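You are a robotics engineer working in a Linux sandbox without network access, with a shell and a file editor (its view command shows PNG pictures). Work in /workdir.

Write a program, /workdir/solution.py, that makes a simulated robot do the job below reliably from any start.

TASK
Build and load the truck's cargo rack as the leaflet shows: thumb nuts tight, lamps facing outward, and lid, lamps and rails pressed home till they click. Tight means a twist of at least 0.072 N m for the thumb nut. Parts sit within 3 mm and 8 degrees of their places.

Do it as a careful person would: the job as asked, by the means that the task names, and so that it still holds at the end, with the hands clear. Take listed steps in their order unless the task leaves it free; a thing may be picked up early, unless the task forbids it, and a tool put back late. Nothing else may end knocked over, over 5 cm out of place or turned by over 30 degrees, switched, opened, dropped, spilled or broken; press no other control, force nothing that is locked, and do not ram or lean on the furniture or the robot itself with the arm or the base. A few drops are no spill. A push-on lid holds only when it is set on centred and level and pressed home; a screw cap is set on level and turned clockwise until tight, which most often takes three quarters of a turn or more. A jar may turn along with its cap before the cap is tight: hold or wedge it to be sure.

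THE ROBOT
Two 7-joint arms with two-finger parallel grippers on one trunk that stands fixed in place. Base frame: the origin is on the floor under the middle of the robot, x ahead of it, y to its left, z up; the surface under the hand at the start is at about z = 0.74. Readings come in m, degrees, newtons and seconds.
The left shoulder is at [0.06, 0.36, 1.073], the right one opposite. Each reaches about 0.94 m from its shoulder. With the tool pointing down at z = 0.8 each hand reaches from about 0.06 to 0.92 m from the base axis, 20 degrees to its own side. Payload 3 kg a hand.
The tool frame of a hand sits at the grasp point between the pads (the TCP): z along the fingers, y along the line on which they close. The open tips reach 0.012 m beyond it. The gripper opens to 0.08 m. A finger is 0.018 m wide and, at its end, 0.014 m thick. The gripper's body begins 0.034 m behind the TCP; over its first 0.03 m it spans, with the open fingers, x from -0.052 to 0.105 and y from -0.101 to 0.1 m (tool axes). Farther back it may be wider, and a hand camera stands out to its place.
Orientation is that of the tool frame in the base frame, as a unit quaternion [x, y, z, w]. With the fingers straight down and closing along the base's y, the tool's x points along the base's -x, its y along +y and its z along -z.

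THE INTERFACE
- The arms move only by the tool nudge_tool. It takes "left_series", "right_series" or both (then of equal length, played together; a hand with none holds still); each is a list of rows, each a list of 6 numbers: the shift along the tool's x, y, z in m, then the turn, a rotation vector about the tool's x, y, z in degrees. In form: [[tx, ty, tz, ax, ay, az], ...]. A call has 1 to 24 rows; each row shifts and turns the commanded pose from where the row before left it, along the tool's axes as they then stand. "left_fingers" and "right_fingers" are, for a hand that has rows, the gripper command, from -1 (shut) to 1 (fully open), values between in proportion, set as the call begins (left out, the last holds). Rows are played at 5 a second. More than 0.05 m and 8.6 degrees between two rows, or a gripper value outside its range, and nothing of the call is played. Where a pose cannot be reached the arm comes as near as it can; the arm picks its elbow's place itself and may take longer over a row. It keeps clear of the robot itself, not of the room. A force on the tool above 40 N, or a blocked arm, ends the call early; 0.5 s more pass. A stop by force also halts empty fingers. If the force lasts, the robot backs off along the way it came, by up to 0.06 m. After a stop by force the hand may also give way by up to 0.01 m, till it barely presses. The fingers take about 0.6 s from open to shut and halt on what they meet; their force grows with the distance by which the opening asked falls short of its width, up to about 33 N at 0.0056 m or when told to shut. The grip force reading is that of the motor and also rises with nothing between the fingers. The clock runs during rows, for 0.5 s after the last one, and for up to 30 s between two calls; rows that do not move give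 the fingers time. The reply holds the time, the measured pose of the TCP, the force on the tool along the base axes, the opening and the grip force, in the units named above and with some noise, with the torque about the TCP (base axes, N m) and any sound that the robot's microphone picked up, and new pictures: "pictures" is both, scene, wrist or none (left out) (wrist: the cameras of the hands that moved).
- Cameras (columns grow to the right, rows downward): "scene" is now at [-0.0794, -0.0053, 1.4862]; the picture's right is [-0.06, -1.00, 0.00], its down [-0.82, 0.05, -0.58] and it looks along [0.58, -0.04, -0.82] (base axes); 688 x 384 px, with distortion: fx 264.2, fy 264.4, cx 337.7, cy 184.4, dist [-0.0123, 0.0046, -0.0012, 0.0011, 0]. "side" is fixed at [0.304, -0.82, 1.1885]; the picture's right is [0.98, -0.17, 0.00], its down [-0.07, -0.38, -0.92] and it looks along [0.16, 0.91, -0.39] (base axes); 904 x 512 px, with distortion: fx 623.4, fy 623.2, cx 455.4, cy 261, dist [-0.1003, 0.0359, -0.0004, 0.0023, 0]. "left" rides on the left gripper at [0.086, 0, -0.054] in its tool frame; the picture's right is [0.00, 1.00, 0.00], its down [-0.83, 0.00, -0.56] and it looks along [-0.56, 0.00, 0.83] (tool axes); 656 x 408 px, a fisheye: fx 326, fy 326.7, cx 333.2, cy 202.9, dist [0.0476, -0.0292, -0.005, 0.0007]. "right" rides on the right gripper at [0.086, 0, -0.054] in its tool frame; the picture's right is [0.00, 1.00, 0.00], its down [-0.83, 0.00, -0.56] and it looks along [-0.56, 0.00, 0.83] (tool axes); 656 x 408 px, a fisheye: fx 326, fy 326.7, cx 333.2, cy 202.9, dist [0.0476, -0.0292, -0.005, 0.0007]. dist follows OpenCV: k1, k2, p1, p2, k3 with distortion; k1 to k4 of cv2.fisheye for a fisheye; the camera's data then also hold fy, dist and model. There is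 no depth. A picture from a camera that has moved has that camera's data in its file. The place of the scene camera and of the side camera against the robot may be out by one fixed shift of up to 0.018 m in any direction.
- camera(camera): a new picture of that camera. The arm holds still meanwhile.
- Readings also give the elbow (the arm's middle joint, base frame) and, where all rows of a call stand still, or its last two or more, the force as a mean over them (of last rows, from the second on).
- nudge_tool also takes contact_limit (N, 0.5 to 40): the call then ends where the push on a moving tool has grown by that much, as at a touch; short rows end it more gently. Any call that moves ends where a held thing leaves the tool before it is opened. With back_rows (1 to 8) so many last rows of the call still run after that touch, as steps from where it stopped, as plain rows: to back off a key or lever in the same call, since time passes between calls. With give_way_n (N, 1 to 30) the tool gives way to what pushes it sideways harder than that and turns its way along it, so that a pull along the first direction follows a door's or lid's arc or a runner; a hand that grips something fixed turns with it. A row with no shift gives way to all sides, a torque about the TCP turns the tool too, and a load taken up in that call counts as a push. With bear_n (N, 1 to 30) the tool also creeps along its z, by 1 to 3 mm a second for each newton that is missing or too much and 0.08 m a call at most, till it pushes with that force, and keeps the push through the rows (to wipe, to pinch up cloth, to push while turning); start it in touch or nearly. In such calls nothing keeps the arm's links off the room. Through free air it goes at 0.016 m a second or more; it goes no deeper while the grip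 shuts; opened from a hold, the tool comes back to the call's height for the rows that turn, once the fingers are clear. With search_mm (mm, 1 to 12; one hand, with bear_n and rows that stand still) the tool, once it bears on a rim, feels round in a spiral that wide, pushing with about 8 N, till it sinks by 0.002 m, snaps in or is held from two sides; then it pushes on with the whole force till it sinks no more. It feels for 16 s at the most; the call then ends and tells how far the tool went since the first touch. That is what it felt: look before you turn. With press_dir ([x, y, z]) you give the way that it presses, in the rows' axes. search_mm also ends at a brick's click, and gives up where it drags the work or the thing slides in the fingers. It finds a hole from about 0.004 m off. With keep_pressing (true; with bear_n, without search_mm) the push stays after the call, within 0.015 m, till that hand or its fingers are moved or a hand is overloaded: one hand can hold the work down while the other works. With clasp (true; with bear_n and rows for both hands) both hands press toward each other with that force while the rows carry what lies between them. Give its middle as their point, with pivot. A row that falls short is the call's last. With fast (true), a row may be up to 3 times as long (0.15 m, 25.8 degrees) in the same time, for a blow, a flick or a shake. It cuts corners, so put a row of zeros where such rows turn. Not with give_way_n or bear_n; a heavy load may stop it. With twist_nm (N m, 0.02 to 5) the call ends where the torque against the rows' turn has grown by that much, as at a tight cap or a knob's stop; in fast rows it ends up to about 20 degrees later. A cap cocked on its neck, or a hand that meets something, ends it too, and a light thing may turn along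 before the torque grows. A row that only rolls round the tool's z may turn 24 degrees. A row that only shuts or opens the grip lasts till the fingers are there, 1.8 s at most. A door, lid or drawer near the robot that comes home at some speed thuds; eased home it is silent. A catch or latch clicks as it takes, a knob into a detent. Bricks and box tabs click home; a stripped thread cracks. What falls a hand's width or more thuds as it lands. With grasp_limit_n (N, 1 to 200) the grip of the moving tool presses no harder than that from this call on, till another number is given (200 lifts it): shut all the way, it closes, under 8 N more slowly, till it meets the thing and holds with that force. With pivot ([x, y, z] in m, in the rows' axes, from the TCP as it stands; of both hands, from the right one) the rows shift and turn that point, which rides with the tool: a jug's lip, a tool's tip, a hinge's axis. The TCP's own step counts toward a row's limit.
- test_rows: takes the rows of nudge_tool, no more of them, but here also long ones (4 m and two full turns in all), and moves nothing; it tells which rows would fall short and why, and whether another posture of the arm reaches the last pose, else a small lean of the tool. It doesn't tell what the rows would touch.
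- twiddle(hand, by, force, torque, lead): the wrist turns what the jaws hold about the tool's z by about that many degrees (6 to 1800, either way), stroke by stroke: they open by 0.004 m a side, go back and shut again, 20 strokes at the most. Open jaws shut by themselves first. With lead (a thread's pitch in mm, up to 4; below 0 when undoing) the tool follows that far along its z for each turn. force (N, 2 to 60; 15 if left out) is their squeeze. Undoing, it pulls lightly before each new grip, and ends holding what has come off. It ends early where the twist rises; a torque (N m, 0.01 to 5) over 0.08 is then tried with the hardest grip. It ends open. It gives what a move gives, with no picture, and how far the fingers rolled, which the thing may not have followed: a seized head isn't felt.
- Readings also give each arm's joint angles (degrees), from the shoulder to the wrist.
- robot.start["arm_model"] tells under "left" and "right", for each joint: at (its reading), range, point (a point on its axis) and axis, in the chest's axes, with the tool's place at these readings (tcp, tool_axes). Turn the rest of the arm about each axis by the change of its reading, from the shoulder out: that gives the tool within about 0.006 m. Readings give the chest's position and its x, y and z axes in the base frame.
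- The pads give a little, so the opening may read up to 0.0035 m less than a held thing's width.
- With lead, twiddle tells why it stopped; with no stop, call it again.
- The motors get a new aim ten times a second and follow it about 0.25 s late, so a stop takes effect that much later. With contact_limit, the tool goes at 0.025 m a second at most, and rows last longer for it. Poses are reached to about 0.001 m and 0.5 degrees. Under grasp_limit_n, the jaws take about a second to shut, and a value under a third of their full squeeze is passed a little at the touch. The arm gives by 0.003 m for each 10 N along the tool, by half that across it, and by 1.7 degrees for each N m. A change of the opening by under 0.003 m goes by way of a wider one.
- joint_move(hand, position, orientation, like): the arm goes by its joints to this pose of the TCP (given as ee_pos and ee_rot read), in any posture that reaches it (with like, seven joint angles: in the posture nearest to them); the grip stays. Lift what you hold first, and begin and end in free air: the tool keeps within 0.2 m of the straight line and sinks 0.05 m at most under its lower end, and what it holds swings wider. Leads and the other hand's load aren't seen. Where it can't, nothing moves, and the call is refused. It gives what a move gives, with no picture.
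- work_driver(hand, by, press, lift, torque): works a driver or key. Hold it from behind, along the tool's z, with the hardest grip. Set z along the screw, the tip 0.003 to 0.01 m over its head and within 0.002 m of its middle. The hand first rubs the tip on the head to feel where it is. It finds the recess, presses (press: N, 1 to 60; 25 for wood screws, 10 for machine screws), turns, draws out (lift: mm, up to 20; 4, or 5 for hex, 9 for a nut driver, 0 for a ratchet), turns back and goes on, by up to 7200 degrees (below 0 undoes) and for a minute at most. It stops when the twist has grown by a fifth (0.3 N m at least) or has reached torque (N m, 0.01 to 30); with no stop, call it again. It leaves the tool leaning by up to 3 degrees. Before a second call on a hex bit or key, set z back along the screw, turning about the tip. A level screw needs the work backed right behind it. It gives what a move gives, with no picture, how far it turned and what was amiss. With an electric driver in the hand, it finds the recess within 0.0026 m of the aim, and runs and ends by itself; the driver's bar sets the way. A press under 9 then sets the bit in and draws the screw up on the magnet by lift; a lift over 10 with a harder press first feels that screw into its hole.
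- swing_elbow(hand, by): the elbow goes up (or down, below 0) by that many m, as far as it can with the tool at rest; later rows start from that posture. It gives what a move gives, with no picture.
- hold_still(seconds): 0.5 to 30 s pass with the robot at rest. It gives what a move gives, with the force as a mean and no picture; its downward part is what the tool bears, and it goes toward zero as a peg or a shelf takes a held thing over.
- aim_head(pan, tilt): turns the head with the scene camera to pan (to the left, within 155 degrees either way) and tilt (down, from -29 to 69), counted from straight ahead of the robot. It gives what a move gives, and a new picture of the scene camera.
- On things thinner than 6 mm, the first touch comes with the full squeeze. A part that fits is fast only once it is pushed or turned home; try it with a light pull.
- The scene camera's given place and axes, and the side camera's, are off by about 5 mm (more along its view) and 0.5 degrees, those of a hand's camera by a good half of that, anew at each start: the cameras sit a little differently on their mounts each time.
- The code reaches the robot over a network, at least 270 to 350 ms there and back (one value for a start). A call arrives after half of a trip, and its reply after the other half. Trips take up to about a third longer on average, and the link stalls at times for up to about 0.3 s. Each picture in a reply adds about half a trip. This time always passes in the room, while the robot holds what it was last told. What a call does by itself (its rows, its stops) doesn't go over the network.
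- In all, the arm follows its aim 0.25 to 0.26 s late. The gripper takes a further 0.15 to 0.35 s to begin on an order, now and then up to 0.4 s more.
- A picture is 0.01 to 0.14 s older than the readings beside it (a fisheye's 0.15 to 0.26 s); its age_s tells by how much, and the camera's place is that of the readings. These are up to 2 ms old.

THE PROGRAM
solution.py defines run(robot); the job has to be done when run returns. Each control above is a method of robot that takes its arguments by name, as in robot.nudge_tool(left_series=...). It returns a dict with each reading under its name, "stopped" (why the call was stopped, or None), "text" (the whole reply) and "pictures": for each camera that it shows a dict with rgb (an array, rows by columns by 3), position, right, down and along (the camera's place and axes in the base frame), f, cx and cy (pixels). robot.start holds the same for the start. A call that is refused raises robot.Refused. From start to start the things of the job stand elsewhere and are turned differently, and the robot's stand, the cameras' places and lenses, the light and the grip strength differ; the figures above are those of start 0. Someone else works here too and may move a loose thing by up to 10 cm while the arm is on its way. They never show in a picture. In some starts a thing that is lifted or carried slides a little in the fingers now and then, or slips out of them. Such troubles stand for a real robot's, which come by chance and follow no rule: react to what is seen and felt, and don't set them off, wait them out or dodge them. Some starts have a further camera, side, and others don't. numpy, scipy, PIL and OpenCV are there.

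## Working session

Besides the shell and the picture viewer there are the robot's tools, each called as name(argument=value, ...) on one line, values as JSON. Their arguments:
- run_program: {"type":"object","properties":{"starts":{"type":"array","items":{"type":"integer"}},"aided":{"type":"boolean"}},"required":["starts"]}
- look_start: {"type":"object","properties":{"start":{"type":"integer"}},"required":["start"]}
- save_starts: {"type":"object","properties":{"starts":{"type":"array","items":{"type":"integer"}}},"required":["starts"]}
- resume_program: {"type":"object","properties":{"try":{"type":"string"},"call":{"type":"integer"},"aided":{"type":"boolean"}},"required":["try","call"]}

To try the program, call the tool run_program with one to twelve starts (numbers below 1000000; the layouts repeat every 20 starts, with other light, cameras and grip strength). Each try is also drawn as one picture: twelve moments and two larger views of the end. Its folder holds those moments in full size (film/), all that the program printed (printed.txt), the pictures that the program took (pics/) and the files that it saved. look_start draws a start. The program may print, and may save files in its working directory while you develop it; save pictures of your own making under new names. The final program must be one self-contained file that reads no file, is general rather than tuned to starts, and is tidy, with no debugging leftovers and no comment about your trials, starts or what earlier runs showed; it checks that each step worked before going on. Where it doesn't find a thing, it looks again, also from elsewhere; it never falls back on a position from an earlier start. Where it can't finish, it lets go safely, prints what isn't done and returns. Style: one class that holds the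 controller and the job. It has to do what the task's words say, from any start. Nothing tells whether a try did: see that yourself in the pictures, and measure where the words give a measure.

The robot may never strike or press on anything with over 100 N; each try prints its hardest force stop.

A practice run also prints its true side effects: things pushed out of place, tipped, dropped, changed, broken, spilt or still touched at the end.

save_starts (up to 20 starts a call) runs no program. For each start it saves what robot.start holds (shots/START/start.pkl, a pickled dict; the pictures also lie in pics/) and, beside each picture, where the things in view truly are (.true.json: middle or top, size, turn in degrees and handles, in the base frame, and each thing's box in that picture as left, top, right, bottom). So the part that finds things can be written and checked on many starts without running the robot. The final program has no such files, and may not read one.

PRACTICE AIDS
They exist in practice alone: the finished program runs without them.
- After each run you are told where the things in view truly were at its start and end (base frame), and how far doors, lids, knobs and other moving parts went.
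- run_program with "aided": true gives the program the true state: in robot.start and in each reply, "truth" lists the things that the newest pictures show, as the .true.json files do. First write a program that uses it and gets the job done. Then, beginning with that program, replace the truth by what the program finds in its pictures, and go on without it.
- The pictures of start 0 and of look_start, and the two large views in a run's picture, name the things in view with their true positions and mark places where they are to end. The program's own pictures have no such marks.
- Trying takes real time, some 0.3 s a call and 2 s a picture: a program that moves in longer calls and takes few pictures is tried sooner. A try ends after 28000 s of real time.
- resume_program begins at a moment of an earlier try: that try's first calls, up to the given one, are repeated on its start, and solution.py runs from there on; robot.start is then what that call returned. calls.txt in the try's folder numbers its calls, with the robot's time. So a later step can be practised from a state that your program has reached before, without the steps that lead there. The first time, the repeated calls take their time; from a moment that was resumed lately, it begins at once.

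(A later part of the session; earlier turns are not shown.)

View /tmp/a.png

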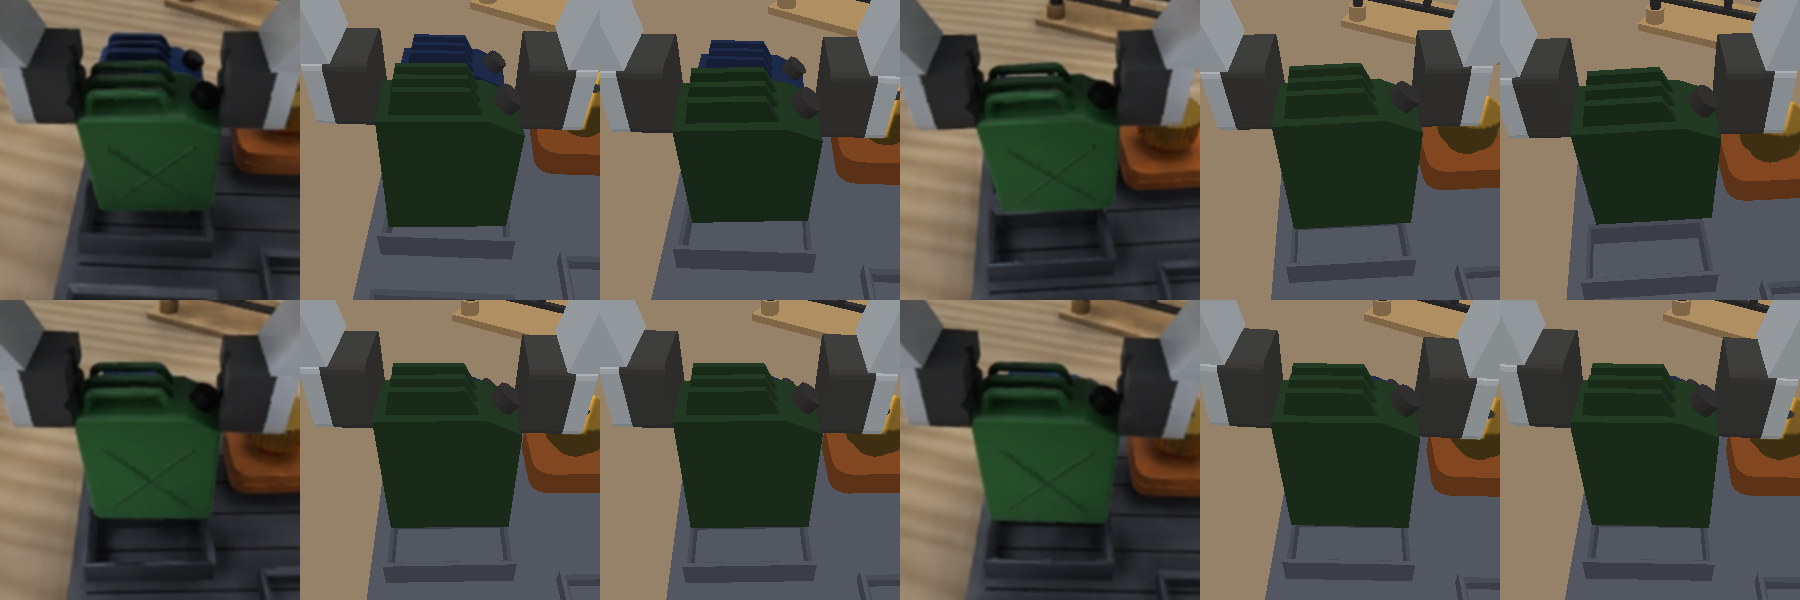

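```bash
cd /workdir/dev; ls /tmp/exr/a | wc -l; cat /tmp/e0.txt /tmp/e1.txt | tail -20; ps aux | grep exall | head; wc -l p?.py; cat mk.sh
```

```text
33
agent     8029  0.0  0.0   4320  2620 ?        S    00:47   0:00 grep exall
  225 p1.py
  190 p2.py
  243 p3.py
  300 p4.py
  883 p5.py
 1841 total
#!/bin/bash
# mk.sh [devfile]: build solution.py; with a dev file, add the logging wrapper; without, strip the notes
cd /workdir/dev
if [ -n "$1" ]; then cat p1.py p2.py p3.py p4.py p5.py wrap.py which.py $1 > ../solution.py; else cat p1.py p2.py p3.py p4.py p5.py | grep -v '^ *note(' > ../solution.py; fi
python3 -m py_compile ../solution.py && wc -l ../solution.py
```

```bash
cd /workdir/dev; cat exall.py; cat exl.py
```

```text
"""exall.py K N TAG [glob]: examine on the K-th share of the cases; saves hypotheses"""
from exl import *
K,N,TAG=int(sys.argv[1]),int(sys.argv[2]),sys.argv[3]; os.makedirs('/tmp/exr/'+TAG,exist_ok=True)
names=sorted(f[8:-4] for f in glob.glob('/tmp/ex/*.pkl'))
if len(sys.argv)>4:
    import re; names=[n for n in names if re.search(sys.argv[4],n+' '+pickle.load(open('/tmp/ex/%s.pkl'%n,'rb'))['kind'])]
G=RackBuilder.examine.__globals__; bf=best_first
for n in names[K::N]:
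    job,sort,c=case(n); t=time.time(); last=[]
    def spy(th):
        r=bf(th); last[:]=r; return r
    G['best_first']=spy
    try: job.examine(sort,c['point'])
    except ValueError as e: print(n,e); continue
    g=job.ground(); H=[(p.score,p.pose,sunk(p.model,p.pose,g)) for p in last if norm(middle_of(p)[:2]-c['point'][:2])<0.1]
    pickle.dump((c['kind'],c['truth'],c['point'],c['line'],H,time.time()-t),open('/tmp/exr/%s/%s.pkl'%(TAG,n),'wb'))
from fk import *
def case(name):
    c=pickle.load(open(name if name[0]=='/' else '/tmp/ex/%s.pkl'%name,'rb'))
    job=RackBuilder.__new__(RackBuilder); job.scene=[]; job.done=set(); job.boards=np.zeros((0,3))
    for k,p,pl,st in c['scene']:
        t=new_thing(ALL[k],p); t.place=pl; t.step=st; job.scene.append(t)
    job.scene+=[new_thing(FIXTURES[k],p) for k,p in c['holders']]
    job.deck=job.scene[0]; job.table=job.deck.pose[2,3]; job.cells=c['cells'].astype(float); job.look_round=lambda p:c['views']
    return job,KINDS[c['kind']],c
```

```bash
cd /workdir/dev; cat p1.py p2.py
```

```text
"""Builds and loads the model truck's cargo rack.

Every thing has a small solid model. The models are matched against the pictures of the hand
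cameras to find the things, to measure how a part sits in the fingers, and to check the result.
Poses are 4 x 4 matrices in metres; the models are written in millimetres.
"""
from itertools import product
from types import SimpleNamespace as Bag

import cv2
import numpy as np
from numpy.linalg import inv, norm
from scipy import ndimage
from scipy.spatial.transform import Rotation

MM = 0.001
DEG = np.pi / 180


# ---------------------------------------------------------------- poses

def frame(at=(0, 0, 0), yaw=0.0, pitch=0.0, roll=0.0):
    pose = np.eye(4)
    pose[:3, :3] = Rotation.from_euler('ZYX', [yaw, pitch, roll], degrees=True).as_matrix()
    pose[:3, 3] = at
    return pose


def apply(pose, points):
    return np.asarray(points) @ pose[:3, :3].T + pose[:3, 3]


def twist(six):
    pose = frame(six[:3])
    pose[:3, :3] = Rotation.from_rotvec(six[3:]).as_matrix()
    return pose


def untwist(pose):
    return np.r_[pose[:3, 3], Rotation.from_matrix(pose[:3, :3]).as_rotvec()]


def unit(v):
    return v / (norm(v, axis=-1, keepdims=True) + 1e-12)


def heading(pose):
    return np.arctan2(pose[1, 0], pose[0, 0]) / DEG


def tilt(pose):
    return np.arctan2(norm(pose[2, :2]), pose[2, 2]) / DEG


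def raised(pose, by):
    return frame((0, 0, by)) @ pose


def spread(shift, turn):
    """How far a pose may be off along and about its own axes, from mm and degrees."""
    return np.r_[np.ones(3) * shift * MM, np.ones(3) * turn * DEG] + 1e-7


# ---------------------------------------------------------------- solid models

# Colours as multiples of the table's colour, for a face that looks up.
PAINTS = dict(
    wood=(1, 1, 1), grey=(0.55, 0.67, 0.93), black=(0.35, 0.39, 0.48), steel=(1.0, 1.15, 1.4),
    white=(1.45, 1.66, 2.08), tan=(1.27, 1.32, 1.36), orange=(1.45, 0.92, 0.52), brass=(0.97, 0.85, 0.4),
    yellow=(1.15, 1.1, 0.35), lens=(1.4, 1.36, 0.88), red=(1.0, 0.36, 0.41), green=(0.39, 0.76, 0.56),
    blue=(0.35, 0.57, 1.22), teal=(0.3, 0.72, 0.9), gloom=(0.13, 0.42, 0.56), finger=(1.25, 1.5, 1.9),
    rubber=(0.42, 0.48, 0.58), gleam=(1.9, 1.85, 0.95), beech=(1.18, 1.1, 0.95), lemon=(1.35, 1.32, 0.45))
COLOURS = np.array(list(PAINTS.values()), np.float32)
BLACK, BRASS = (list(PAINTS).index(paint) for paint in ('black', 'brass'))


def rect(w, d, z, r=0.0):
    corners = np.array([[1, 1], [-1, 1], [-1, -1], [1, -1]]) * [w / 2 - r, d / 2 - r]
    arc = np.linspace(0, 90, 4) * DEG if r else np.zeros(1)
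    return np.array([[x + r * np.cos(a + k * np.pi / 2), y + r * np.sin(a + k * np.pi / 2), z]
                     for k, (x, y) in enumerate(corners) for a in arc])


def disc(d, z, n=16):
    a = np.arange(n) * 2 * np.pi / n
    r = d / (1 + np.cos(np.pi / n))
    return np.c_[r * np.cos(a), r * np.sin(a), np.full(n, z)]


def loft(paint, rings, at=(0, 0, 0), lining=None, **turn):
    """A solid through a stack of rings: its triangles, and its edges with the normals beside them.
    The lining is the paint between the last two rings."""
    v = apply(frame(at, **turn), np.array(rings, float)) * MM
    w = np.roll(v, -1, 1)
    n = v.shape[1]
    sides = unit(np.cross(w[:-1] - v[:-1] + w[1:] - v[1:], v[1:] - v[:-1] + w[1:] - w[:-1]))
    ends = unit(np.cross(v[[0, -1]], w[[0, -1]]).sum(1)) * [[-1], [1]]
    faces = np.concatenate([np.tile(ends[0], (1, n, 1)), sides, np.tile(ends[1], (1, n, 1))])
    edges = np.concatenate([np.stack([v, w, faces[:-1], faces[1:]], 2).reshape(-1, 4, 3),
                            np.stack([v[:-1], v[1:], np.roll(sides, 1, 1), sides], 2).reshape(-1, 4, 3)])
    low, high = (np.tile(v[k].mean(0), (n, 1)) for k in (0, -1))
    tris = np.concatenate([np.stack([v[:-1], w[:-1], w[1:]], 2).reshape(-1, 3, 3),
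                           np.stack([v[:-1], w[1:], v[1:]], 2).reshape(-1, 3, 3),
                           np.stack([low, w[0], v[0]], 1), np.stack([high, v[-1], w[-1]], 1)])
    bands = ([paint] * (len(v) - 2) + [lining or paint]) * 2 + [paint, lining or paint]
    return Bag(edges=edges, tris=tris, paint=np.repeat([list(PAINTS).index(name) for name in bands], n))


def block(paint, w, d, z0, z1, at=(0, 0, 0), r=0.0):
    return loft(paint, [rect(w, d, z0, r), rect(w, d, z1, r)], at)


def casket(paint, w, d, z0, z1, r, bevel):
    return loft(paint, [rect(w - 2 * inset, d - 2 * inset, z, r - inset / 2)
                        for inset, z in ((bevel, z0), (0, z0 + bevel), (0, z1 - bevel), (bevel, z1))])


def lathe(paint, profile, at=(0, 0, 0), **turn):
    return loft(paint, [disc(d, z) for d, z in profile], at, **turn)


def plate(paint, profile, thick, at=(0, 0, 0), **turn):
    """A profile in x and z, as thick as given along y."""
    return loft(paint, [[(x, z, y) for x, z in profile] for y in (-thick / 2, thick / 2)], at, roll=90, **turn)


def pocket(paint, size, height, wall, at):
    """A socket with a lead-in: round for one measure, else oblong."""
    shape = disc if len(size) == 1 else rect
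    return loft(paint, [shape(*(s - 2 * inset for s in size), z) for inset, z in
                        ((0, 0), (0, height), (wall - 1, height), (wall, height - 1.5), (wall, 0))], at)


def placed(solid, pose):
    return Bag(edges=solid.edges @ pose[:3, :3].T + np.outer([1, 1, 0, 0], pose[:3, 3]),
               tris=apply(pose, solid.tris), paint=solid.paint)


def join(*solids):
    model = Bag(**{k: np.concatenate([getattr(s, k) for s in solids]) for k in ('edges', 'tris', 'paint')})
    model.normals = unit(np.cross(model.tris[:, 1] - model.tris[:, 0], model.tris[:, 2] - model.tris[:, 0]))
    model.crease = (model.edges[:, 2] * model.edges[:, 3]).sum(1) < 0.75
    model.corners = np.unique(model.tris.reshape(-1, 3), axis=0)
    model.middle = (model.corners.min(0) + model.corners.max(0)) / 2
    model.radius = norm(model.corners - model.middle, axis=1).max()
    return model


def skin(model):
    """Points all over a model, one to two square millimetres."""
    a, b, c = model.tris.transpose(1, 0, 2) / MM
    chance = np.random.default_rng(0)
    faces = np.repeat(model.tris, chance.poisson(norm(np.cross(b - a, c - a), axis=1) / 4), 0)
    return np.einsum('ni,nij->nj', chance.dirichlet((1, 1, 1), len(faces)), faces)


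TOP = 14
STUDS = [(-50, 33), (22, 33)]
CAN_PLACES = dict(blue=(-96, 38), green=(-96, 0), red=(-96, -38))
BOX_PLACE, CHEST_PLACE, BOTTLE_PLACE, EXTINGUISHER_PLACE = (-32, -31), (70, 28), (30, -33), (72, -33)
LAMP_PLACES = [(110, y) for y in (51, 17, -17, -51)]
RAIL_PLACES = [(-6, 70), (-6, -70)]

DECK = join(
    block('grey', 244, 156, 8, TOP, r=9), block('grey', 100, 60, 0, 8),
    *[pocket('grey', (40.9, 22.8), 10, 2.3, (*at, TOP)) for at in CAN_PLACES.values()],
    pocket('grey', (59.4, 39.2), 5.6, 2.3, (*BOX_PLACE, TOP)),
    pocket('grey', (27.2, 49.3), 5.7, 2.4, (*CHEST_PLACE, TOP)),
    pocket('grey', (31.5,), 8, 2.6, (*BOTTLE_PLACE, TOP)),
    pocket('grey', (19.6,), 11.4, 2.6, (*EXTINGUISHER_PLACE, TOP)),
    *[pocket('grey', (12.6, 12.6), 9.5, 2.7, (*at, TOP)) for at in LAMP_PLACES],
    *[pocket('grey', (12,), 9.5, 2.9, (x + end, y, TOP)) for x, y in RAIL_PLACES for end in (-75, 75)],
    *[lathe('grey', [(11.8, 0), (11.8, 8)], (*at, TOP)) for at in STUDS],
    *[lathe('steel', [(4.9, 8), (4.9, 30), (3.4, 31)], (*at, TOP)) for at in STUDS])
LADDER = join(block('orange', 104.2, 30.1, 0, 5, r=6),
              *[lathe('black', [(6.3, 4), (6.3, 5.05)], (x, 0, 0)) for x in (-36, 36)])
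NUT = join(lathe('brass', [(13, 0), (13, 5.7), (21.8, 5.7), (21.8, 16)]), lathe('black', [(5.6, 15), (5.6, 16.05)]))
CANS = {paint: join(
    plate(paint, [(-17.1, 0), (17.1, 0), (17.1, 35.4), (8.4, 39.6), (-17.1, 39.6)], 16.6),
    *[plate(paint, [(-14.5, 39.6), (7, 39.6), (3.8, 46), (-13.1, 46)], 1.8, (0, y, 0)) for y in (-5, 0, 5)],
    lathe('black', [(6.9, 0), (6.9, 3.6)], (12.7, 0, 38.3), pitch=38)) for paint in CAN_PLACES}
BOX = join(loft('teal', [rect(53.6, 33.6, 0, 3.4), rect(53.6, 33.6, 30.2, 3.4),
                         rect(49, 29, 30.2, 1.7), rect(49, 29, 2, 1.7)], lining='gloom'),
           *[block('white', 1.6, 15, 19.5, 22, (x, 0, 0)) for x in (-27.2, 27.2)])
LID = join(casket('white', 56, 36.2, 7.4, 15, 2.5, 0.7), block('white', 42, 24, 0, 7.4))
CHEST = join(
    casket('tan', 21.8, 43.6, 0, 21.7, 1.6, 0.8), block('black', 21.9, 43.7, 14.75, 15.25, r=1.6),
    *[block('steel', 22.8, 4, 11.6, 17.8, (0, y, 0)) for y in (-12, 12)], block('black', 1.4, 15.4, 24, 25.4),
    *[loft('black', [rect(1.4, 1.4, 21.7) + [0, 8 * y, 0], rect(1.4, 1.4, 24.7) + [0, 7 * y, 0]]) for y in (-1, 1)])
BOTTLE = join(lathe('yellow', [(23, 0), (25.2, 1), (25.2, 31.7), (22, 37), (15.9, 39), (15.9, 47.2),
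                               (12.9, 47.2), (12.9, 39)]))
EXTINGUISHER = join(
    lathe('red', [(13.8, 0), (13.8, 15.7)]), lathe('white', [(13.8, 15.7), (13.8, 27)]),
    lathe('red', [(13.8, 27), (13.8, 33.8), (5.3, 40)]), lathe('steel', [(4.6, 40), (4.6, 44.5)]),
    block('black', 9.8, 2.8, 44.5, 46.1, (-1, 0, 0)))
LAMP = join(
    lathe('black', [(12.4, -7), (20.4, -3.7), (20.4, 5.1)], (0, 0, 23.8), pitch=90),
    lathe('steel', [(20.6, 5.1), (20.6, 6.6)], (0, 0, 23.8), pitch=90),
    lathe('lens', [(17.5, 6.6), (17.5, 6.8)], (0, 0, 23.8), pitch=90),
    block('black', 5.7, 5.7, 0, 9), block('black', 9.5, 9.5, 9, 14))
RAIL = join(
    loft('black', [rect(157, 4.5, 27.5), rect(157.4, 6, 28.7), rect(157.4, 6, 35.3), rect(155, 3.5, 36.7)]),
    block('black', 150, 4.4, 15.3, 18.5), *[block('black', 4.2, 4.4, 18.5, 27.5, (x, 0, 0)) for x in (-25, 25)],
    *[lathe('black', [(5.5, 0), (5.5, 9.8), (6.9, 9.8), (6.9, 27.5)], (x, 0, 0)) for x in (-75, 75)])
LADDER_HOLDER = join(*[block('beech', 8, 96, 0, 10, (x, 0, 0)) for x in (-22, 22)], block('beech', 36, 12, 0, 4))
RAIL_HOLDER = join(block('beech', 168, 62, 0, 5),
                   *[pocket('beech', (12.6,), 9.8, 2.9, (x, y, 5)) for x, y in product((-75, 75), (-22, 22))])
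LAMP_HOLDER = join(block('beech', 87, 81, 0, 5),
                   *[pocket('beech', (12.8, 12.8), 9.5, 2.7, (x, y, 5)) for x, y in product((-28, 28), (-25, 25))])
TRAY = join(loft('lemon', [rect(148, 134, 0, 12), rect(150, 136, 26.5, 12), rect(145, 131, 26.5, 9.5),
                           rect(143, 129, 2, 9.5)]))

MOUNT = frame((0.086, 0, -0.054)) @ frame(pitch=-34.21) @ frame(yaw=90)


def hand_models(width):
    """The pads, and the rest of what a hand's own camera sees of it, in the tool frame."""
    y = width / MM / 2
    pads, rest = [], [block('finger', 46, 200, -90, -34)]
    for turn in (90, -90):
        for solids, paint, span in ((pads, 'rubber', (0, 9.6)), (rest, 'finger', (9.6, 14))):
            solids.append(loft(paint, [rect(17.6, 17, y + k, 2) - [1.8, 0, 0] for k in span], pitch=90, yaw=turn))
        rest.append(plate('finger', [(y + 14, -34), (y + 27, -34), (y + 26, -24), (y + 14, -7), (y + 7.6, -7)],
                          18, yaw=turn))
    return join(*pads), join(*rest)


# ---------------------------------------------------------------- pictures

def features(colour):
    """Two measures of hue that shadows leave alone, and the brightness."""
    log = np.log(np.maximum(colour, 0.03))
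    return np.stack([log[..., 0] - log[..., 1], log[..., 2] - log[..., 1], log.mean(-1)], -1)


def unlike(seen, expected):
    """From 0 for the same features to 1 for quite different ones."""
    off = (seen - expected) ** 2
    slack = 0.06 + 0.22 * norm(expected[..., :2], axis=-1)
    far = (off[..., 0] + off[..., 1]) / slack ** 2 + off[..., 2] / 0.25 ** 2
    return far / (far + 3)


def table_colour(rgb, hand):
    """The colour that the table has, or would have, at each pixel."""
    small = rgb[::4, ::4]
    hue = features(small)
    wooden = (abs(hue[..., 0] - 0.19) < 0.16) & (abs(hue[..., 1] + 0.3) < 0.2) & (hue[..., 2] > 3.7)
    if wooden.mean() > 0.03:
        hand.wood = np.median(small[wooden], 0)
    hue = features(small / hand.wood)
    wooden = ((norm(hue[..., :2], axis=-1) < 0.08) & (abs(hue[..., 2]) < 0.7)).astype(np.float32)
    light, weight = (cv2.GaussianBlur(a, (0, 0), 9) for a in (wooden * hue[..., 2], wooden))
    return np.exp(cv2.resize(light / (weight + 0.02), rgb.shape[1::-1]))[..., None] * hand.wood


def view_of(reply, hand):
    """A hand camera's picture in multiples of the table's colour, with the tool's pose."""
    picture = reply['pictures'][hand.name]
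    tool = frame(reply[hand.name + '_ee_pos'])
    axes = np.array([picture[k] for k in ('right', 'down', 'along')]).T
    tool[:3, :3] = Rotation.from_matrix(axes).as_matrix() @ MOUNT[:3, :3].T
    rgb = cv2.GaussianBlur(picture['rgb'].astype(np.float32) + 4, (0, 0), 0.7)
    return Bag(hand=hand, tool=tool, image=rgb / table_colour(rgb, hand), dist=picture['dist'],
               focal=np.array([picture['f'], picture['fy']]), centre=np.array([picture['cx'], picture['cy']]),
               shadow=1 - 0.45 * np.exp(-((tool[2, 3] - 0.78) / 0.13) ** 2),
               fingers=[Bag(kind=None, model=model, pose=np.eye(4), hand=hand)
                        for model in hand_models(reply[hand.name + '_gripper_width'])])


def eye_pose(view):
    return view.tool @ view.hand.camera.pose


def seen_pose(view, thing):
    """A thing's pose in the camera's frame. The pose of a held thing counts from the tool."""
    return inv(view.hand.camera.pose if thing.hand is view.hand else eye_pose(view)) @ thing.pose


def pixels(view, points):
    r = np.hypot(points[..., 0], points[..., 1]) + 1e-12
    t = np.arctan2(r, points[..., 2])
    bend = np.polyval([*view.dist[::-1], 1], t * t)
    return points[..., :2] * (t * bend / r)[..., None] * view.focal + view.centre


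def in_picture(view, uv, rim=4):
    rows, columns = view.image.shape[:2]
    return ((uv > rim) & (uv < [columns - rim, rows - rim])).all(-1) & (norm(uv - view.centre, axis=-1) < 330)


def sample(image, uv):
    uv = uv.astype(np.float32)
    return cv2.remap(image, uv[..., 0], uv[..., 1], cv2.INTER_LINEAR, borderMode=cv2.BORDER_REPLICATE)


def cast(model, eye, rays):
    """The first face that each unit ray from the eye meets, and how far off (infinite for none)."""
    face, depth = np.zeros(len(rays), int), np.full(len(rays), np.inf)
    front = np.flatnonzero(((eye - model.tris[:, 0]) * model.normals).sum(1) > 1e-6)
    tris = model.tris[front] - eye
    corners = unit(tris)
    middle = unit(corners.sum(1))
    cone = (corners * middle[:, None]).sum(2).min(1) - 1e-6
    t, r = np.nonzero(middle.astype(np.float32) @ rays.T.astype(np.float32) > cone[:, None].astype(np.float32))
    weights = np.einsum('nij,ni->nj', inv(tris)[t], rays[r])
    inside = weights.min(1) > -1e-9
    t, r, far = t[inside], r[inside], 1 / weights[inside].sum(1)
    order = np.argsort(-far)
    face[r[order]], depth[r[order]] = front[t[order]], far[order]
    return face, depth


def trace(view, things, rays, behind=None):
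    """The colour and the distance of what each ray of the camera should meet. Brass may gleam."""
    colour, depth = np.ones((len(rays), 3), np.float32), np.full(len(rays), np.inf)
    if behind:
        colour, depth = behind[0].copy(), behind[1].copy()
    up = eye_pose(view)[2, :3]
    for thing in things:
        pose, model = seen_pose(view, thing), thing.model
        middle = apply(pose, model.middle)
        near = np.flatnonzero((rays @ middle) ** 2 > middle @ middle - model.radius ** 2)
        if len(near):
            face, far = cast(model, inv(pose)[:3, 3], rays[near] @ pose[:3, :3])
            first = far < depth[near]
            face, near = face[first], near[first]
            shade = 0.72 + 0.28 * np.maximum(model.normals[face] @ (up @ pose[:3, :3]), -0.3)
            if thing.kind and (thing.hand or thing.place is not None):
                shade[model.paint[face] != BLACK] *= view.shadow
            shiny = model.paint[face] == BRASS
            if shiny.any():
                light = sample(view.image, pixels(view, rays[None, near[shiny]]))[0].mean(1) / COLOURS[BRASS].mean()
                shade[shiny] = np.clip(light, shade[shiny], 2.3)
            colour[near], depth[near] = COLOURS[model.paint[face]] * shade[:, None], far[first]
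    return colour, depth


def outline(model, eye, step):
    """Points along a model's contours and creases, and the directions of these lines."""
    a, b, left, right = model.edges.transpose(1, 0, 2)
    front = [((eye - a) * normal).sum(1) > 0 for normal in (left, right)]
    use = np.flatnonzero((front[0] != front[1]) | (front[0] & model.crease))
    along = unit(a - b)[use]
    run = np.cumsum(norm(a - b, axis=1)[use])
    marks = np.arange(step / 2, run[-1], max(step, run[-1] / 1500))
    k = np.searchsorted(run, marks)
    return b[use][k] + along[k] * (run[k] - marks)[:, None], along[k]


def find_edges(image, uv, normal, change, reach):
    """How far along each normal the expected change of colour lies, and how strong it is."""
    s = np.arange(-reach - 1.5, reach + 1.51, 0.5)
    line = (sample(image, uv[:, None] + s[None, :, None] * normal[:, None]) * unit(change)[:, None]).sum(2)
    slope = line[:, 2:] - line[:, :-2]
    s, before, here, after = s[2:-2], slope[:, :-2], slope[:, 1:-1], slope[:, 2:]
    merit = np.where((here >= before) & (here > after), here, 0) * np.exp(-(s / reach) ** 2)
    k = np.arange(len(uv)), merit.argmax(1)
    fine = np.clip(0.25 * (before[k] - after[k]) / (before[k] - 2 * here[k] + after[k] - 1e-9), -0.25, 0.25)
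    return s[k[1]] + fine, np.where(merit[k] > 0, here[k], 0)


def match(view, thing, scene, reach):
    """Compares a thing's edges with a picture: their shifts, and how poses would change them."""
    pose = seen_pose(view, thing)
    pixel = 1 / view.focal[0]
    points, along = outline(thing.model, inv(pose)[:3, 3], 2.5 * pixel * norm(apply(pose, thing.model.middle)))
    seen = apply(pose, points)
    across = np.cross(unit(seen), along @ pose[:3, :3].T)
    keep = in_picture(view, pixels(view, seen)) & (norm(across, axis=1) > 0.25)
    points, seen, across = points[keep], seen[keep], unit(across[keep])
    rays = np.concatenate([unit(unit(seen) + k * pixel * across) for k in (-0.8, 0, 0.8)])
    others = [t for t in [*view.fingers, *scene] if t is not thing]
    colour, depth = trace(view, [thing, *others], rays)
    colour, depth = colour.reshape(3, -1, 3), depth.reshape(3, -1)
    change = colour[2] - colour[0]
    keep = (depth[1] > norm(seen, axis=1) - 0.8 * MM) & (norm(change, axis=1) > 0.1)
    if keep.sum() < 4:
        return None
    points, seen, across, change = points[keep], seen[keep], across[keep], change[keep]
    uv = pixels(view, seen)
    motion = np.stack([pixels(view, seen + 1e-5 * axis) - uv for axis in np.eye(3)], 1) / 1e-5
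    tangent = np.einsum('ni,nij->nj', np.cross(across, unit(seen)), motion)
    normal = unit(tangent[:, ::-1] * [1, -1])
    normal *= np.sign(np.einsum('ni,nij,nj->n', across, motion, normal))[:, None]
    shift, strength = find_edges(view.image, uv, normal, change, reach)
    slope = np.einsum('nij,nj->ni', motion, normal)
    own = slope @ pose[:3, :3]
    contrast = norm(change, axis=1)
    worth = np.minimum(contrast / 0.5, 1)
    found = np.minimum(strength / (0.04 + 0.12 * contrast), 1) ** 2 / (1 + (shift / (0.4 * reach)) ** 2)
    return Bag(shift=shift, worth=worth, weight=worth * found,
               by_thing=np.c_[own, np.cross(points, own)], by_camera=-np.c_[slope, np.cross(seen, slope)])


def fit(pairs, free, scene, reaches):
    """Moves the free things and cameras, each within its spread, till the edges of all pairs
    (view, thing) agree with the pictures. Returns the share of the edges that were found."""
    starts = [item.pose for item, _ in free]
    stiff = 1 / np.concatenate([limits for _, limits in free]) ** 2
    for reach in reaches:
        matrix = np.diag(stiff)
        pull = -stiff * np.concatenate([untwist(inv(s) @ item.pose) for s, (item, _) in zip(starts, free)])
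        found, sought = 0, 1e-6
        for view, thing in pairs:
            m = match(view, thing, scene, reach)
            if m:
                slopes = np.hstack([m.by_thing * (item is thing) + m.by_camera * (item is view.hand.camera)
                                    for item, _ in free])
                matrix += slopes.T @ (slopes * m.weight[:, None])
                pull += slopes.T @ (m.weight * m.shift)
                found, sought = found + m.weight.sum(), sought + m.worth.sum()
        for (item, _), step in zip(free, np.linalg.solve(matrix, pull).reshape(-1, 6)):
            item.pose = item.pose @ twist(step)
    return found / sought
```

```bash
cd /workdir/dev; cat p3.py
```

```text
# ---------------------------------------------------------------- finding things

CELL = 0.003
TABLE = np.moveaxis(np.mgrid[0.2:0.93:CELL, -0.54:0.72:CELL, 0:1][..., 0], 0, -1)


def cells_of(points):
    index = np.rint((points - TABLE[0, 0])[:, :2] / CELL).astype(int)
    return tuple(np.clip(index, 0, np.array(TABLE.shape[:2]) - 1).T)


def among(things):
    """The cells that lie well inside the outline round these things, and so are sure to be on the table."""
    points = np.concatenate([apply(thing.pose, thing.model.corners) for thing in things])
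    hull = cv2.convexHull(np.stack(cells_of(points)[::-1], 1).astype(np.int32))
    return ndimage.binary_erosion(cv2.fillConvexPoly(np.zeros(TABLE.shape[:2], np.uint8), hull, 1), iterations=7)


def new_thing(kind, pose):
    """A part in a hand has that hand; one that is mounted has its step and its place on the deck."""
    return Bag(kind=kind, model=kind.model, pose=pose, score=0, hand=None, step=None, place=None,
               examined=False, doubtful=False, steady=True, rolled=0)


def middle_of(thing):
    return apply(thing.pose, thing.model.middle)


def best_first(things):
    return sorted(things, key=lambda thing: -thing.score)


def best_views(views, thing, count):
    """The nearest views that show a thing well inside the picture and clear of the fingers."""
    def distance(view):
        middle = apply(seen_pose(view, thing), thing.model.middle)
        uv = pixels(view, middle)
        plain = in_picture(view, uv, 25) and (uv[1] < 265 or abs(uv[0] - view.centre[0]) < 80)
        return norm(middle) + (0 if plain else 1)
    return [view for view in sorted(views, key=distance)[:count] if distance(view) < 1]


def patch(view, thing, scene, room=1.0):
    """What a picture shows round a thing, and what the rest of the scene would show there."""
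    middle = apply(seen_pose(view, thing), thing.model.middle)
    half = (room * thing.model.radius + 5 * MM) / norm(middle)
    marks = np.linspace(-half, half, int(np.clip(2 * half * view.focal[0], 16, 40 + 500 * thing.model.radius)))
    right = unit(np.cross([0, 1, 0], middle))
    rays = unit(unit(middle) + marks[:, None] * right + marks[:, None, None] * np.cross(unit(middle), right))
    uv = pixels(view, rays)
    blur = max(0.6, 0.9 / ((marks[1] - marks[0]) * view.focal[0]))
    rest = trace(view, [t for t in [*view.fingers, *scene] if t is not thing], rays.reshape(-1, 3))
    seen = features(sample(view.image, uv))

    def misfit(colour):
        return unlike(seen, features(cv2.GaussianBlur(colour.reshape(rays.shape), (0, 0), blur)))

    return Bag(view=view, rays=rays, rest=rest, misfit=misfit, without=misfit(rest[0]), valid=in_picture(view, uv))


def merit(patches, thing):
    """How much better the pictures are explained with a thing than without it, up to 1."""
    gain, stake = 0, 1e-6
    for p in patches:
        colour, depth = trace(p.view, [thing], p.rays.reshape(-1, 3), p.rest)
        near = cv2.dilate((depth < p.rest[1]).reshape(p.valid.shape).astype(np.uint8), np.ones((7, 7))) * p.valid
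        with_it = p.misfit(colour)
        gain += ((p.without - with_it) * near).sum()
        stake += ((np.maximum(p.without, with_it) + 0.05) * near).sum()
    return gain / stake


def over_table(view, cells, steep=0.6):
    """Which cells over the table a picture shows, their rays, their distances and their features."""
    eye = eye_pose(view)
    seen = apply(inv(eye), cells)
    far, uv = norm(seen, axis=-1), pixels(view, seen)
    shown = in_picture(view, uv) & (eye[2, 3] - cells[..., 2] > steep * far)
    column, row = np.rint(uv[shown]).astype(int).T
    return shown, unit(seen[shown]), far[shown], features(view.image[row, column])


def evidence(views, scene, paints, cells):
    """For each cell, how much better one of the paints explains the pictures than the scene does."""
    total, count = np.zeros((2, *cells.shape[:2]), np.float32)
    wanted = features(0.95 * np.array([[PAINTS[paint]] for paint in paints]))
    for view in views:
        shown, rays, far, seen = over_table(view, cells)
        colour, depth = trace(view, [*view.fingers, *scene], rays)
        free = depth > far - 5 * MM
        off = unlike(seen, wanted).min(0)
        total[shown] += (unlike(seen, features(colour)) - off) * (1 - off) * free
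        count[shown] += free
    return total / (count + 0.3)


def peaks(field, length, width):
    """Cells and headings where an oblong of that size stands out from all four of its sides, best first."""
    radius = np.hypot(length, width) / 2
    marks = np.arange(-int(radius / CELL) - 5, int(radius / CELL) + 6) * CELL
    yaws = np.arange(0, 180, min(30, 6 * MM / radius / DEG))
    scores = []
    for yaw in yaws * DEG:
        u = marks[:, None] * np.cos(yaw) + marks * np.sin(yaw)
        v = marks * np.cos(yaw) - marks[:, None] * np.sin(yaw)
        within = abs(u) < length / 2, abs(v) < width / 2
        shapes = [within[0] & within[1]]
        shapes += [within[1] & (abs(s * u - length / 2 - 9 * MM) < 4 * MM) for s in (-1, 1)]
        shapes += [within[0] & (abs(s * v - width / 2 - 9 * MM) < 4 * MM) for s in (-1, 1)]
        inside, *sides = (cv2.filter2D(field, -1, (k / k.sum()).astype(np.float32)) for k in shapes)
        scores.append(np.minimum(2 * inside, inside - np.max(sides, 0)))
    score, turn = np.max(scores, 0), np.argmax(scores, 0)
    cells = zip(*np.nonzero((score == ndimage.maximum_filter(score, 9)) & (score > 0.03)))
    return [(cell, yaws[turn[cell]]) for cell in sorted(cells, key=lambda cell: -score[cell])]


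def settle(thing, starts, views, scene, limits, reach):
    """Fits a thing from several poses and keeps the best. Returns how well it agrees, up to 1."""
    thing.pose = starts[0]
    if not views:
        return 0
    middles = [apply(seen_pose(views[0], t), t.model.middle) for t in [thing, *scene]]
    scene = [t for t, middle in zip(scene, middles[1:])
             if norm(middle - middles[0]) < t.model.radius + thing.model.radius + 0.05]
    patches = [patch(view, thing, scene) for view in views]
    for reaches, keep in (((reach, reach, 0.6 * reach), 3), ((0.6 * reach, 3, 2, 2), 1)):
        results = []
        for start in starts:
            thing.pose = start
            share = fit([(view, thing) for view in views], [(thing, limits)], scene, reaches)
            results.append(((share + merit(patches, thing)) / 2, thing.pose))
        scores, starts = zip(*sorted(results, key=lambda result: -result[0])[:keep])
    thing.pose = starts[0]
    return scores[0]


def discover(kind, tries, views, scene, ground, rest, limits):
    """Things of a kind that rest on the ground in that way and that the scene doesn't hold yet, best first."""
    size = np.ptp(apply(rest, kind.model.corners), axis=0)
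    turns = np.arange(0, 360 if tilt(rest) else kind.period or 1, 45 if kind.model.radius < 0.04 else 180)
    found = []
    field = evidence(views, scene, kind.paints, ground + [0, 0, 0.7 * size[2]])
    for cell, yaw in [peak for peak in peaks(field, *size[:2]) if np.isfinite(ground[peak[0]][2])][:tries]:
        starts = [frame(ground[cell], yaw + turn) @ rest for turn in turns]
        thing = new_thing(kind, starts[0])
        seen = best_views(views, thing, 4)
        thing.score = settle(thing, starts, seen, scene + found, limits, 6 + 40 * kind.model.radius)
        thing.score *= min(len(seen) / 2, 1)
        if thing.score > 0.2:
            found.append(thing)
    return best_first(found)


def sunk(model, pose, ground):
    """How deep a model would be in the ground."""
    corners = apply(pose, model.corners)
    return np.nan_to_num(ground[cells_of(corners)][:, 2] - corners[:, 2]).max()


def credible(parts, ground):
    """Marks parts down as they reach into the ground or hang over it."""
    for part in parts:
        part.score -= np.interp(sunk(part.model, part.pose, ground) / MM, (-5, -1.5, 1.5, 8), (0.05, 0, 0, 0.3))
    return parts


def fillings(model, volume, corner):
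    """Poses, any way up, in which a model best fills the likely cells of a volume; best first."""
    points = skin(model)
    turns = Rotation.random(3000, 0).as_matrix()
    offsets = (points[::len(points) // 120] - model.middle) @ turns.transpose(0, 2, 1) / CELL
    blurred = ndimage.gaussian_filter(volume, np.median(np.ptp(points, axis=0)) / 4 / CELL)
    centres = np.tile(np.unravel_index(blurred.argmax(), volume.shape), (len(turns), 1)).astype(float)
    for step in (3, 2, 2, 1, 1, 0.5):
        trials = centres + step * np.r_[np.zeros((1, 3)), np.eye(3), -np.eye(3)][:, None]
        filled = ndimage.map_coordinates(volume, (trials[:, :, None] + offsets).T, order=1).mean(0)
        order = np.argsort(-filled.max(1))[:max(len(turns) // 2, 400)]
        centres, turns, offsets = trials[filled.argmax(1)[order], order], turns[order], offsets[order]
    return [twist(np.r_[corner + centre * CELL, Rotation.from_matrix(turn).as_rotvec()]) @ frame(-model.middle)
            for centre, turn in zip(centres, turns)]


def tumbled(kind, point, views, scene, ground):
    """The likeliest pose of a part that leans on other things near a point, found by a narrowing random search."""
    model, half = kind.model, 16 + int(kind.model.radius / CELL)
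    corner = np.r_[point[:2] - half * CELL, np.nanmin(ground[..., 2]) - 2 * CELL]
    cells = corner + np.moveaxis(np.mgrid[:2 * half, :2 * half, :24], 0, -1) * CELL
    volume = evidence(views, scene, kind.paints, cells.reshape(2 * half, -1, 3)).ravel()
    volume[ground[cells_of(cells.reshape(-1, 3))][:, 2] > cells[..., 2].ravel() + CELL / 2] = -0.3
    poses = fillings(model, volume.reshape(cells.shape[:3]), corner)
    centre = frame(np.average(model.tris.sum(1) / 4, 0, np.linalg.det(model.tris)))
    thing, chance = new_thing(kind, poses[0]), np.random.default_rng(0)
    patches = [patch(view, thing, scene, 1.4) for view in views]

    def fittest(poses):
        fitness = []
        for thing.pose in poses:
            fitness.append(merit(patches, thing) - 30 * max(sunk(model, thing.pose, ground), 0))
        return [poses[k] for k in np.argsort(fitness)[:-21:-1]]

    def varied(pose, steps):
        return [pose @ centre @ twist(step) @ inv(centre) for step in steps]

    poses = fittest(poses)
    for turn in (15, 10, 6):
        poses = fittest(sum((varied(pose, chance.normal(size=(10, 6)) * spread(2, turn)) for pose in poses), poses))
    settle(thing, poses, views, scene, spread(4, 12), 7)
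    flips = np.pad(Rotation.create_group('O').as_rotvec(), ((0, 0), (3, 0)))
    thing.score = settle(thing, varied(thing.pose, flips), views, scene, spread(4, 12), 7)
    return thing


def table_top(views, table):
    """The cells of the table, with no height where they lie off it; which are bare; and points on the leaflets."""
    cells = TABLE + [0, 0, table]
    white, wood, count = np.zeros((3, *TABLE.shape[:2]))
    for view in views:
        shown, rays, far, hue = over_table(view, cells, 0.5)
        free = trace(view, view.fingers, rays)[1] > far
        white[shown] += free & (hue[:, 1] - hue[:, 0] > 0.15) & (hue[:, 2] > -0.05)
        wood[shown] += free & (norm(hue[:, :2], axis=1) < 0.12)
        count[shown] += free
    bare = ndimage.binary_opening(wood > 0.6 * count, iterations=2)
    near = ndimage.binary_fill_holes(ndimage.maximum_filter(bare, 37))
    cells[~ndimage.minimum_filter(near, 35), 2] = np.nan
    return cells, bare, leaflets(white > 0.7 * count, wood > 0.6 * count, table)


def leaflets(white, wood, table):
    """Points on the leaflets, which lean back from a line where white meets the wood."""
    foot = (np.roll(white, -2, 0) & np.roll(wood, 2, 0)).astype(np.uint8)
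    lines = cv2.HoughLinesP(foot, 1, DEG, 25, minLineLength=int(0.12 / CELL), maxLineGap=int(0.06 / CELL))
    points = [np.zeros((0, 3))]
    for line in [] if lines is None else lines[:, 0]:
        a, b = sorted((TABLE[line[1], line[0]], TABLE[line[3], line[2]]), key=lambda end: end[1])
        along = unit(b - a)
        if along[1] > 0.6:
            slope = np.cross(along, [0, 0, 0.5]) + [0, 0, 0.87]
            s, t = np.meshgrid(np.arange(-0.01, norm(b - a) + 0.015, 0.01), np.arange(0, 0.33, 0.01))
            points.append(a + [0, 0, table] + s.reshape(-1, 1) * along + t.reshape(-1, 1) * slope)
    return np.unique(np.round(np.concatenate(points) / 0.006), axis=0) * 0.006
```

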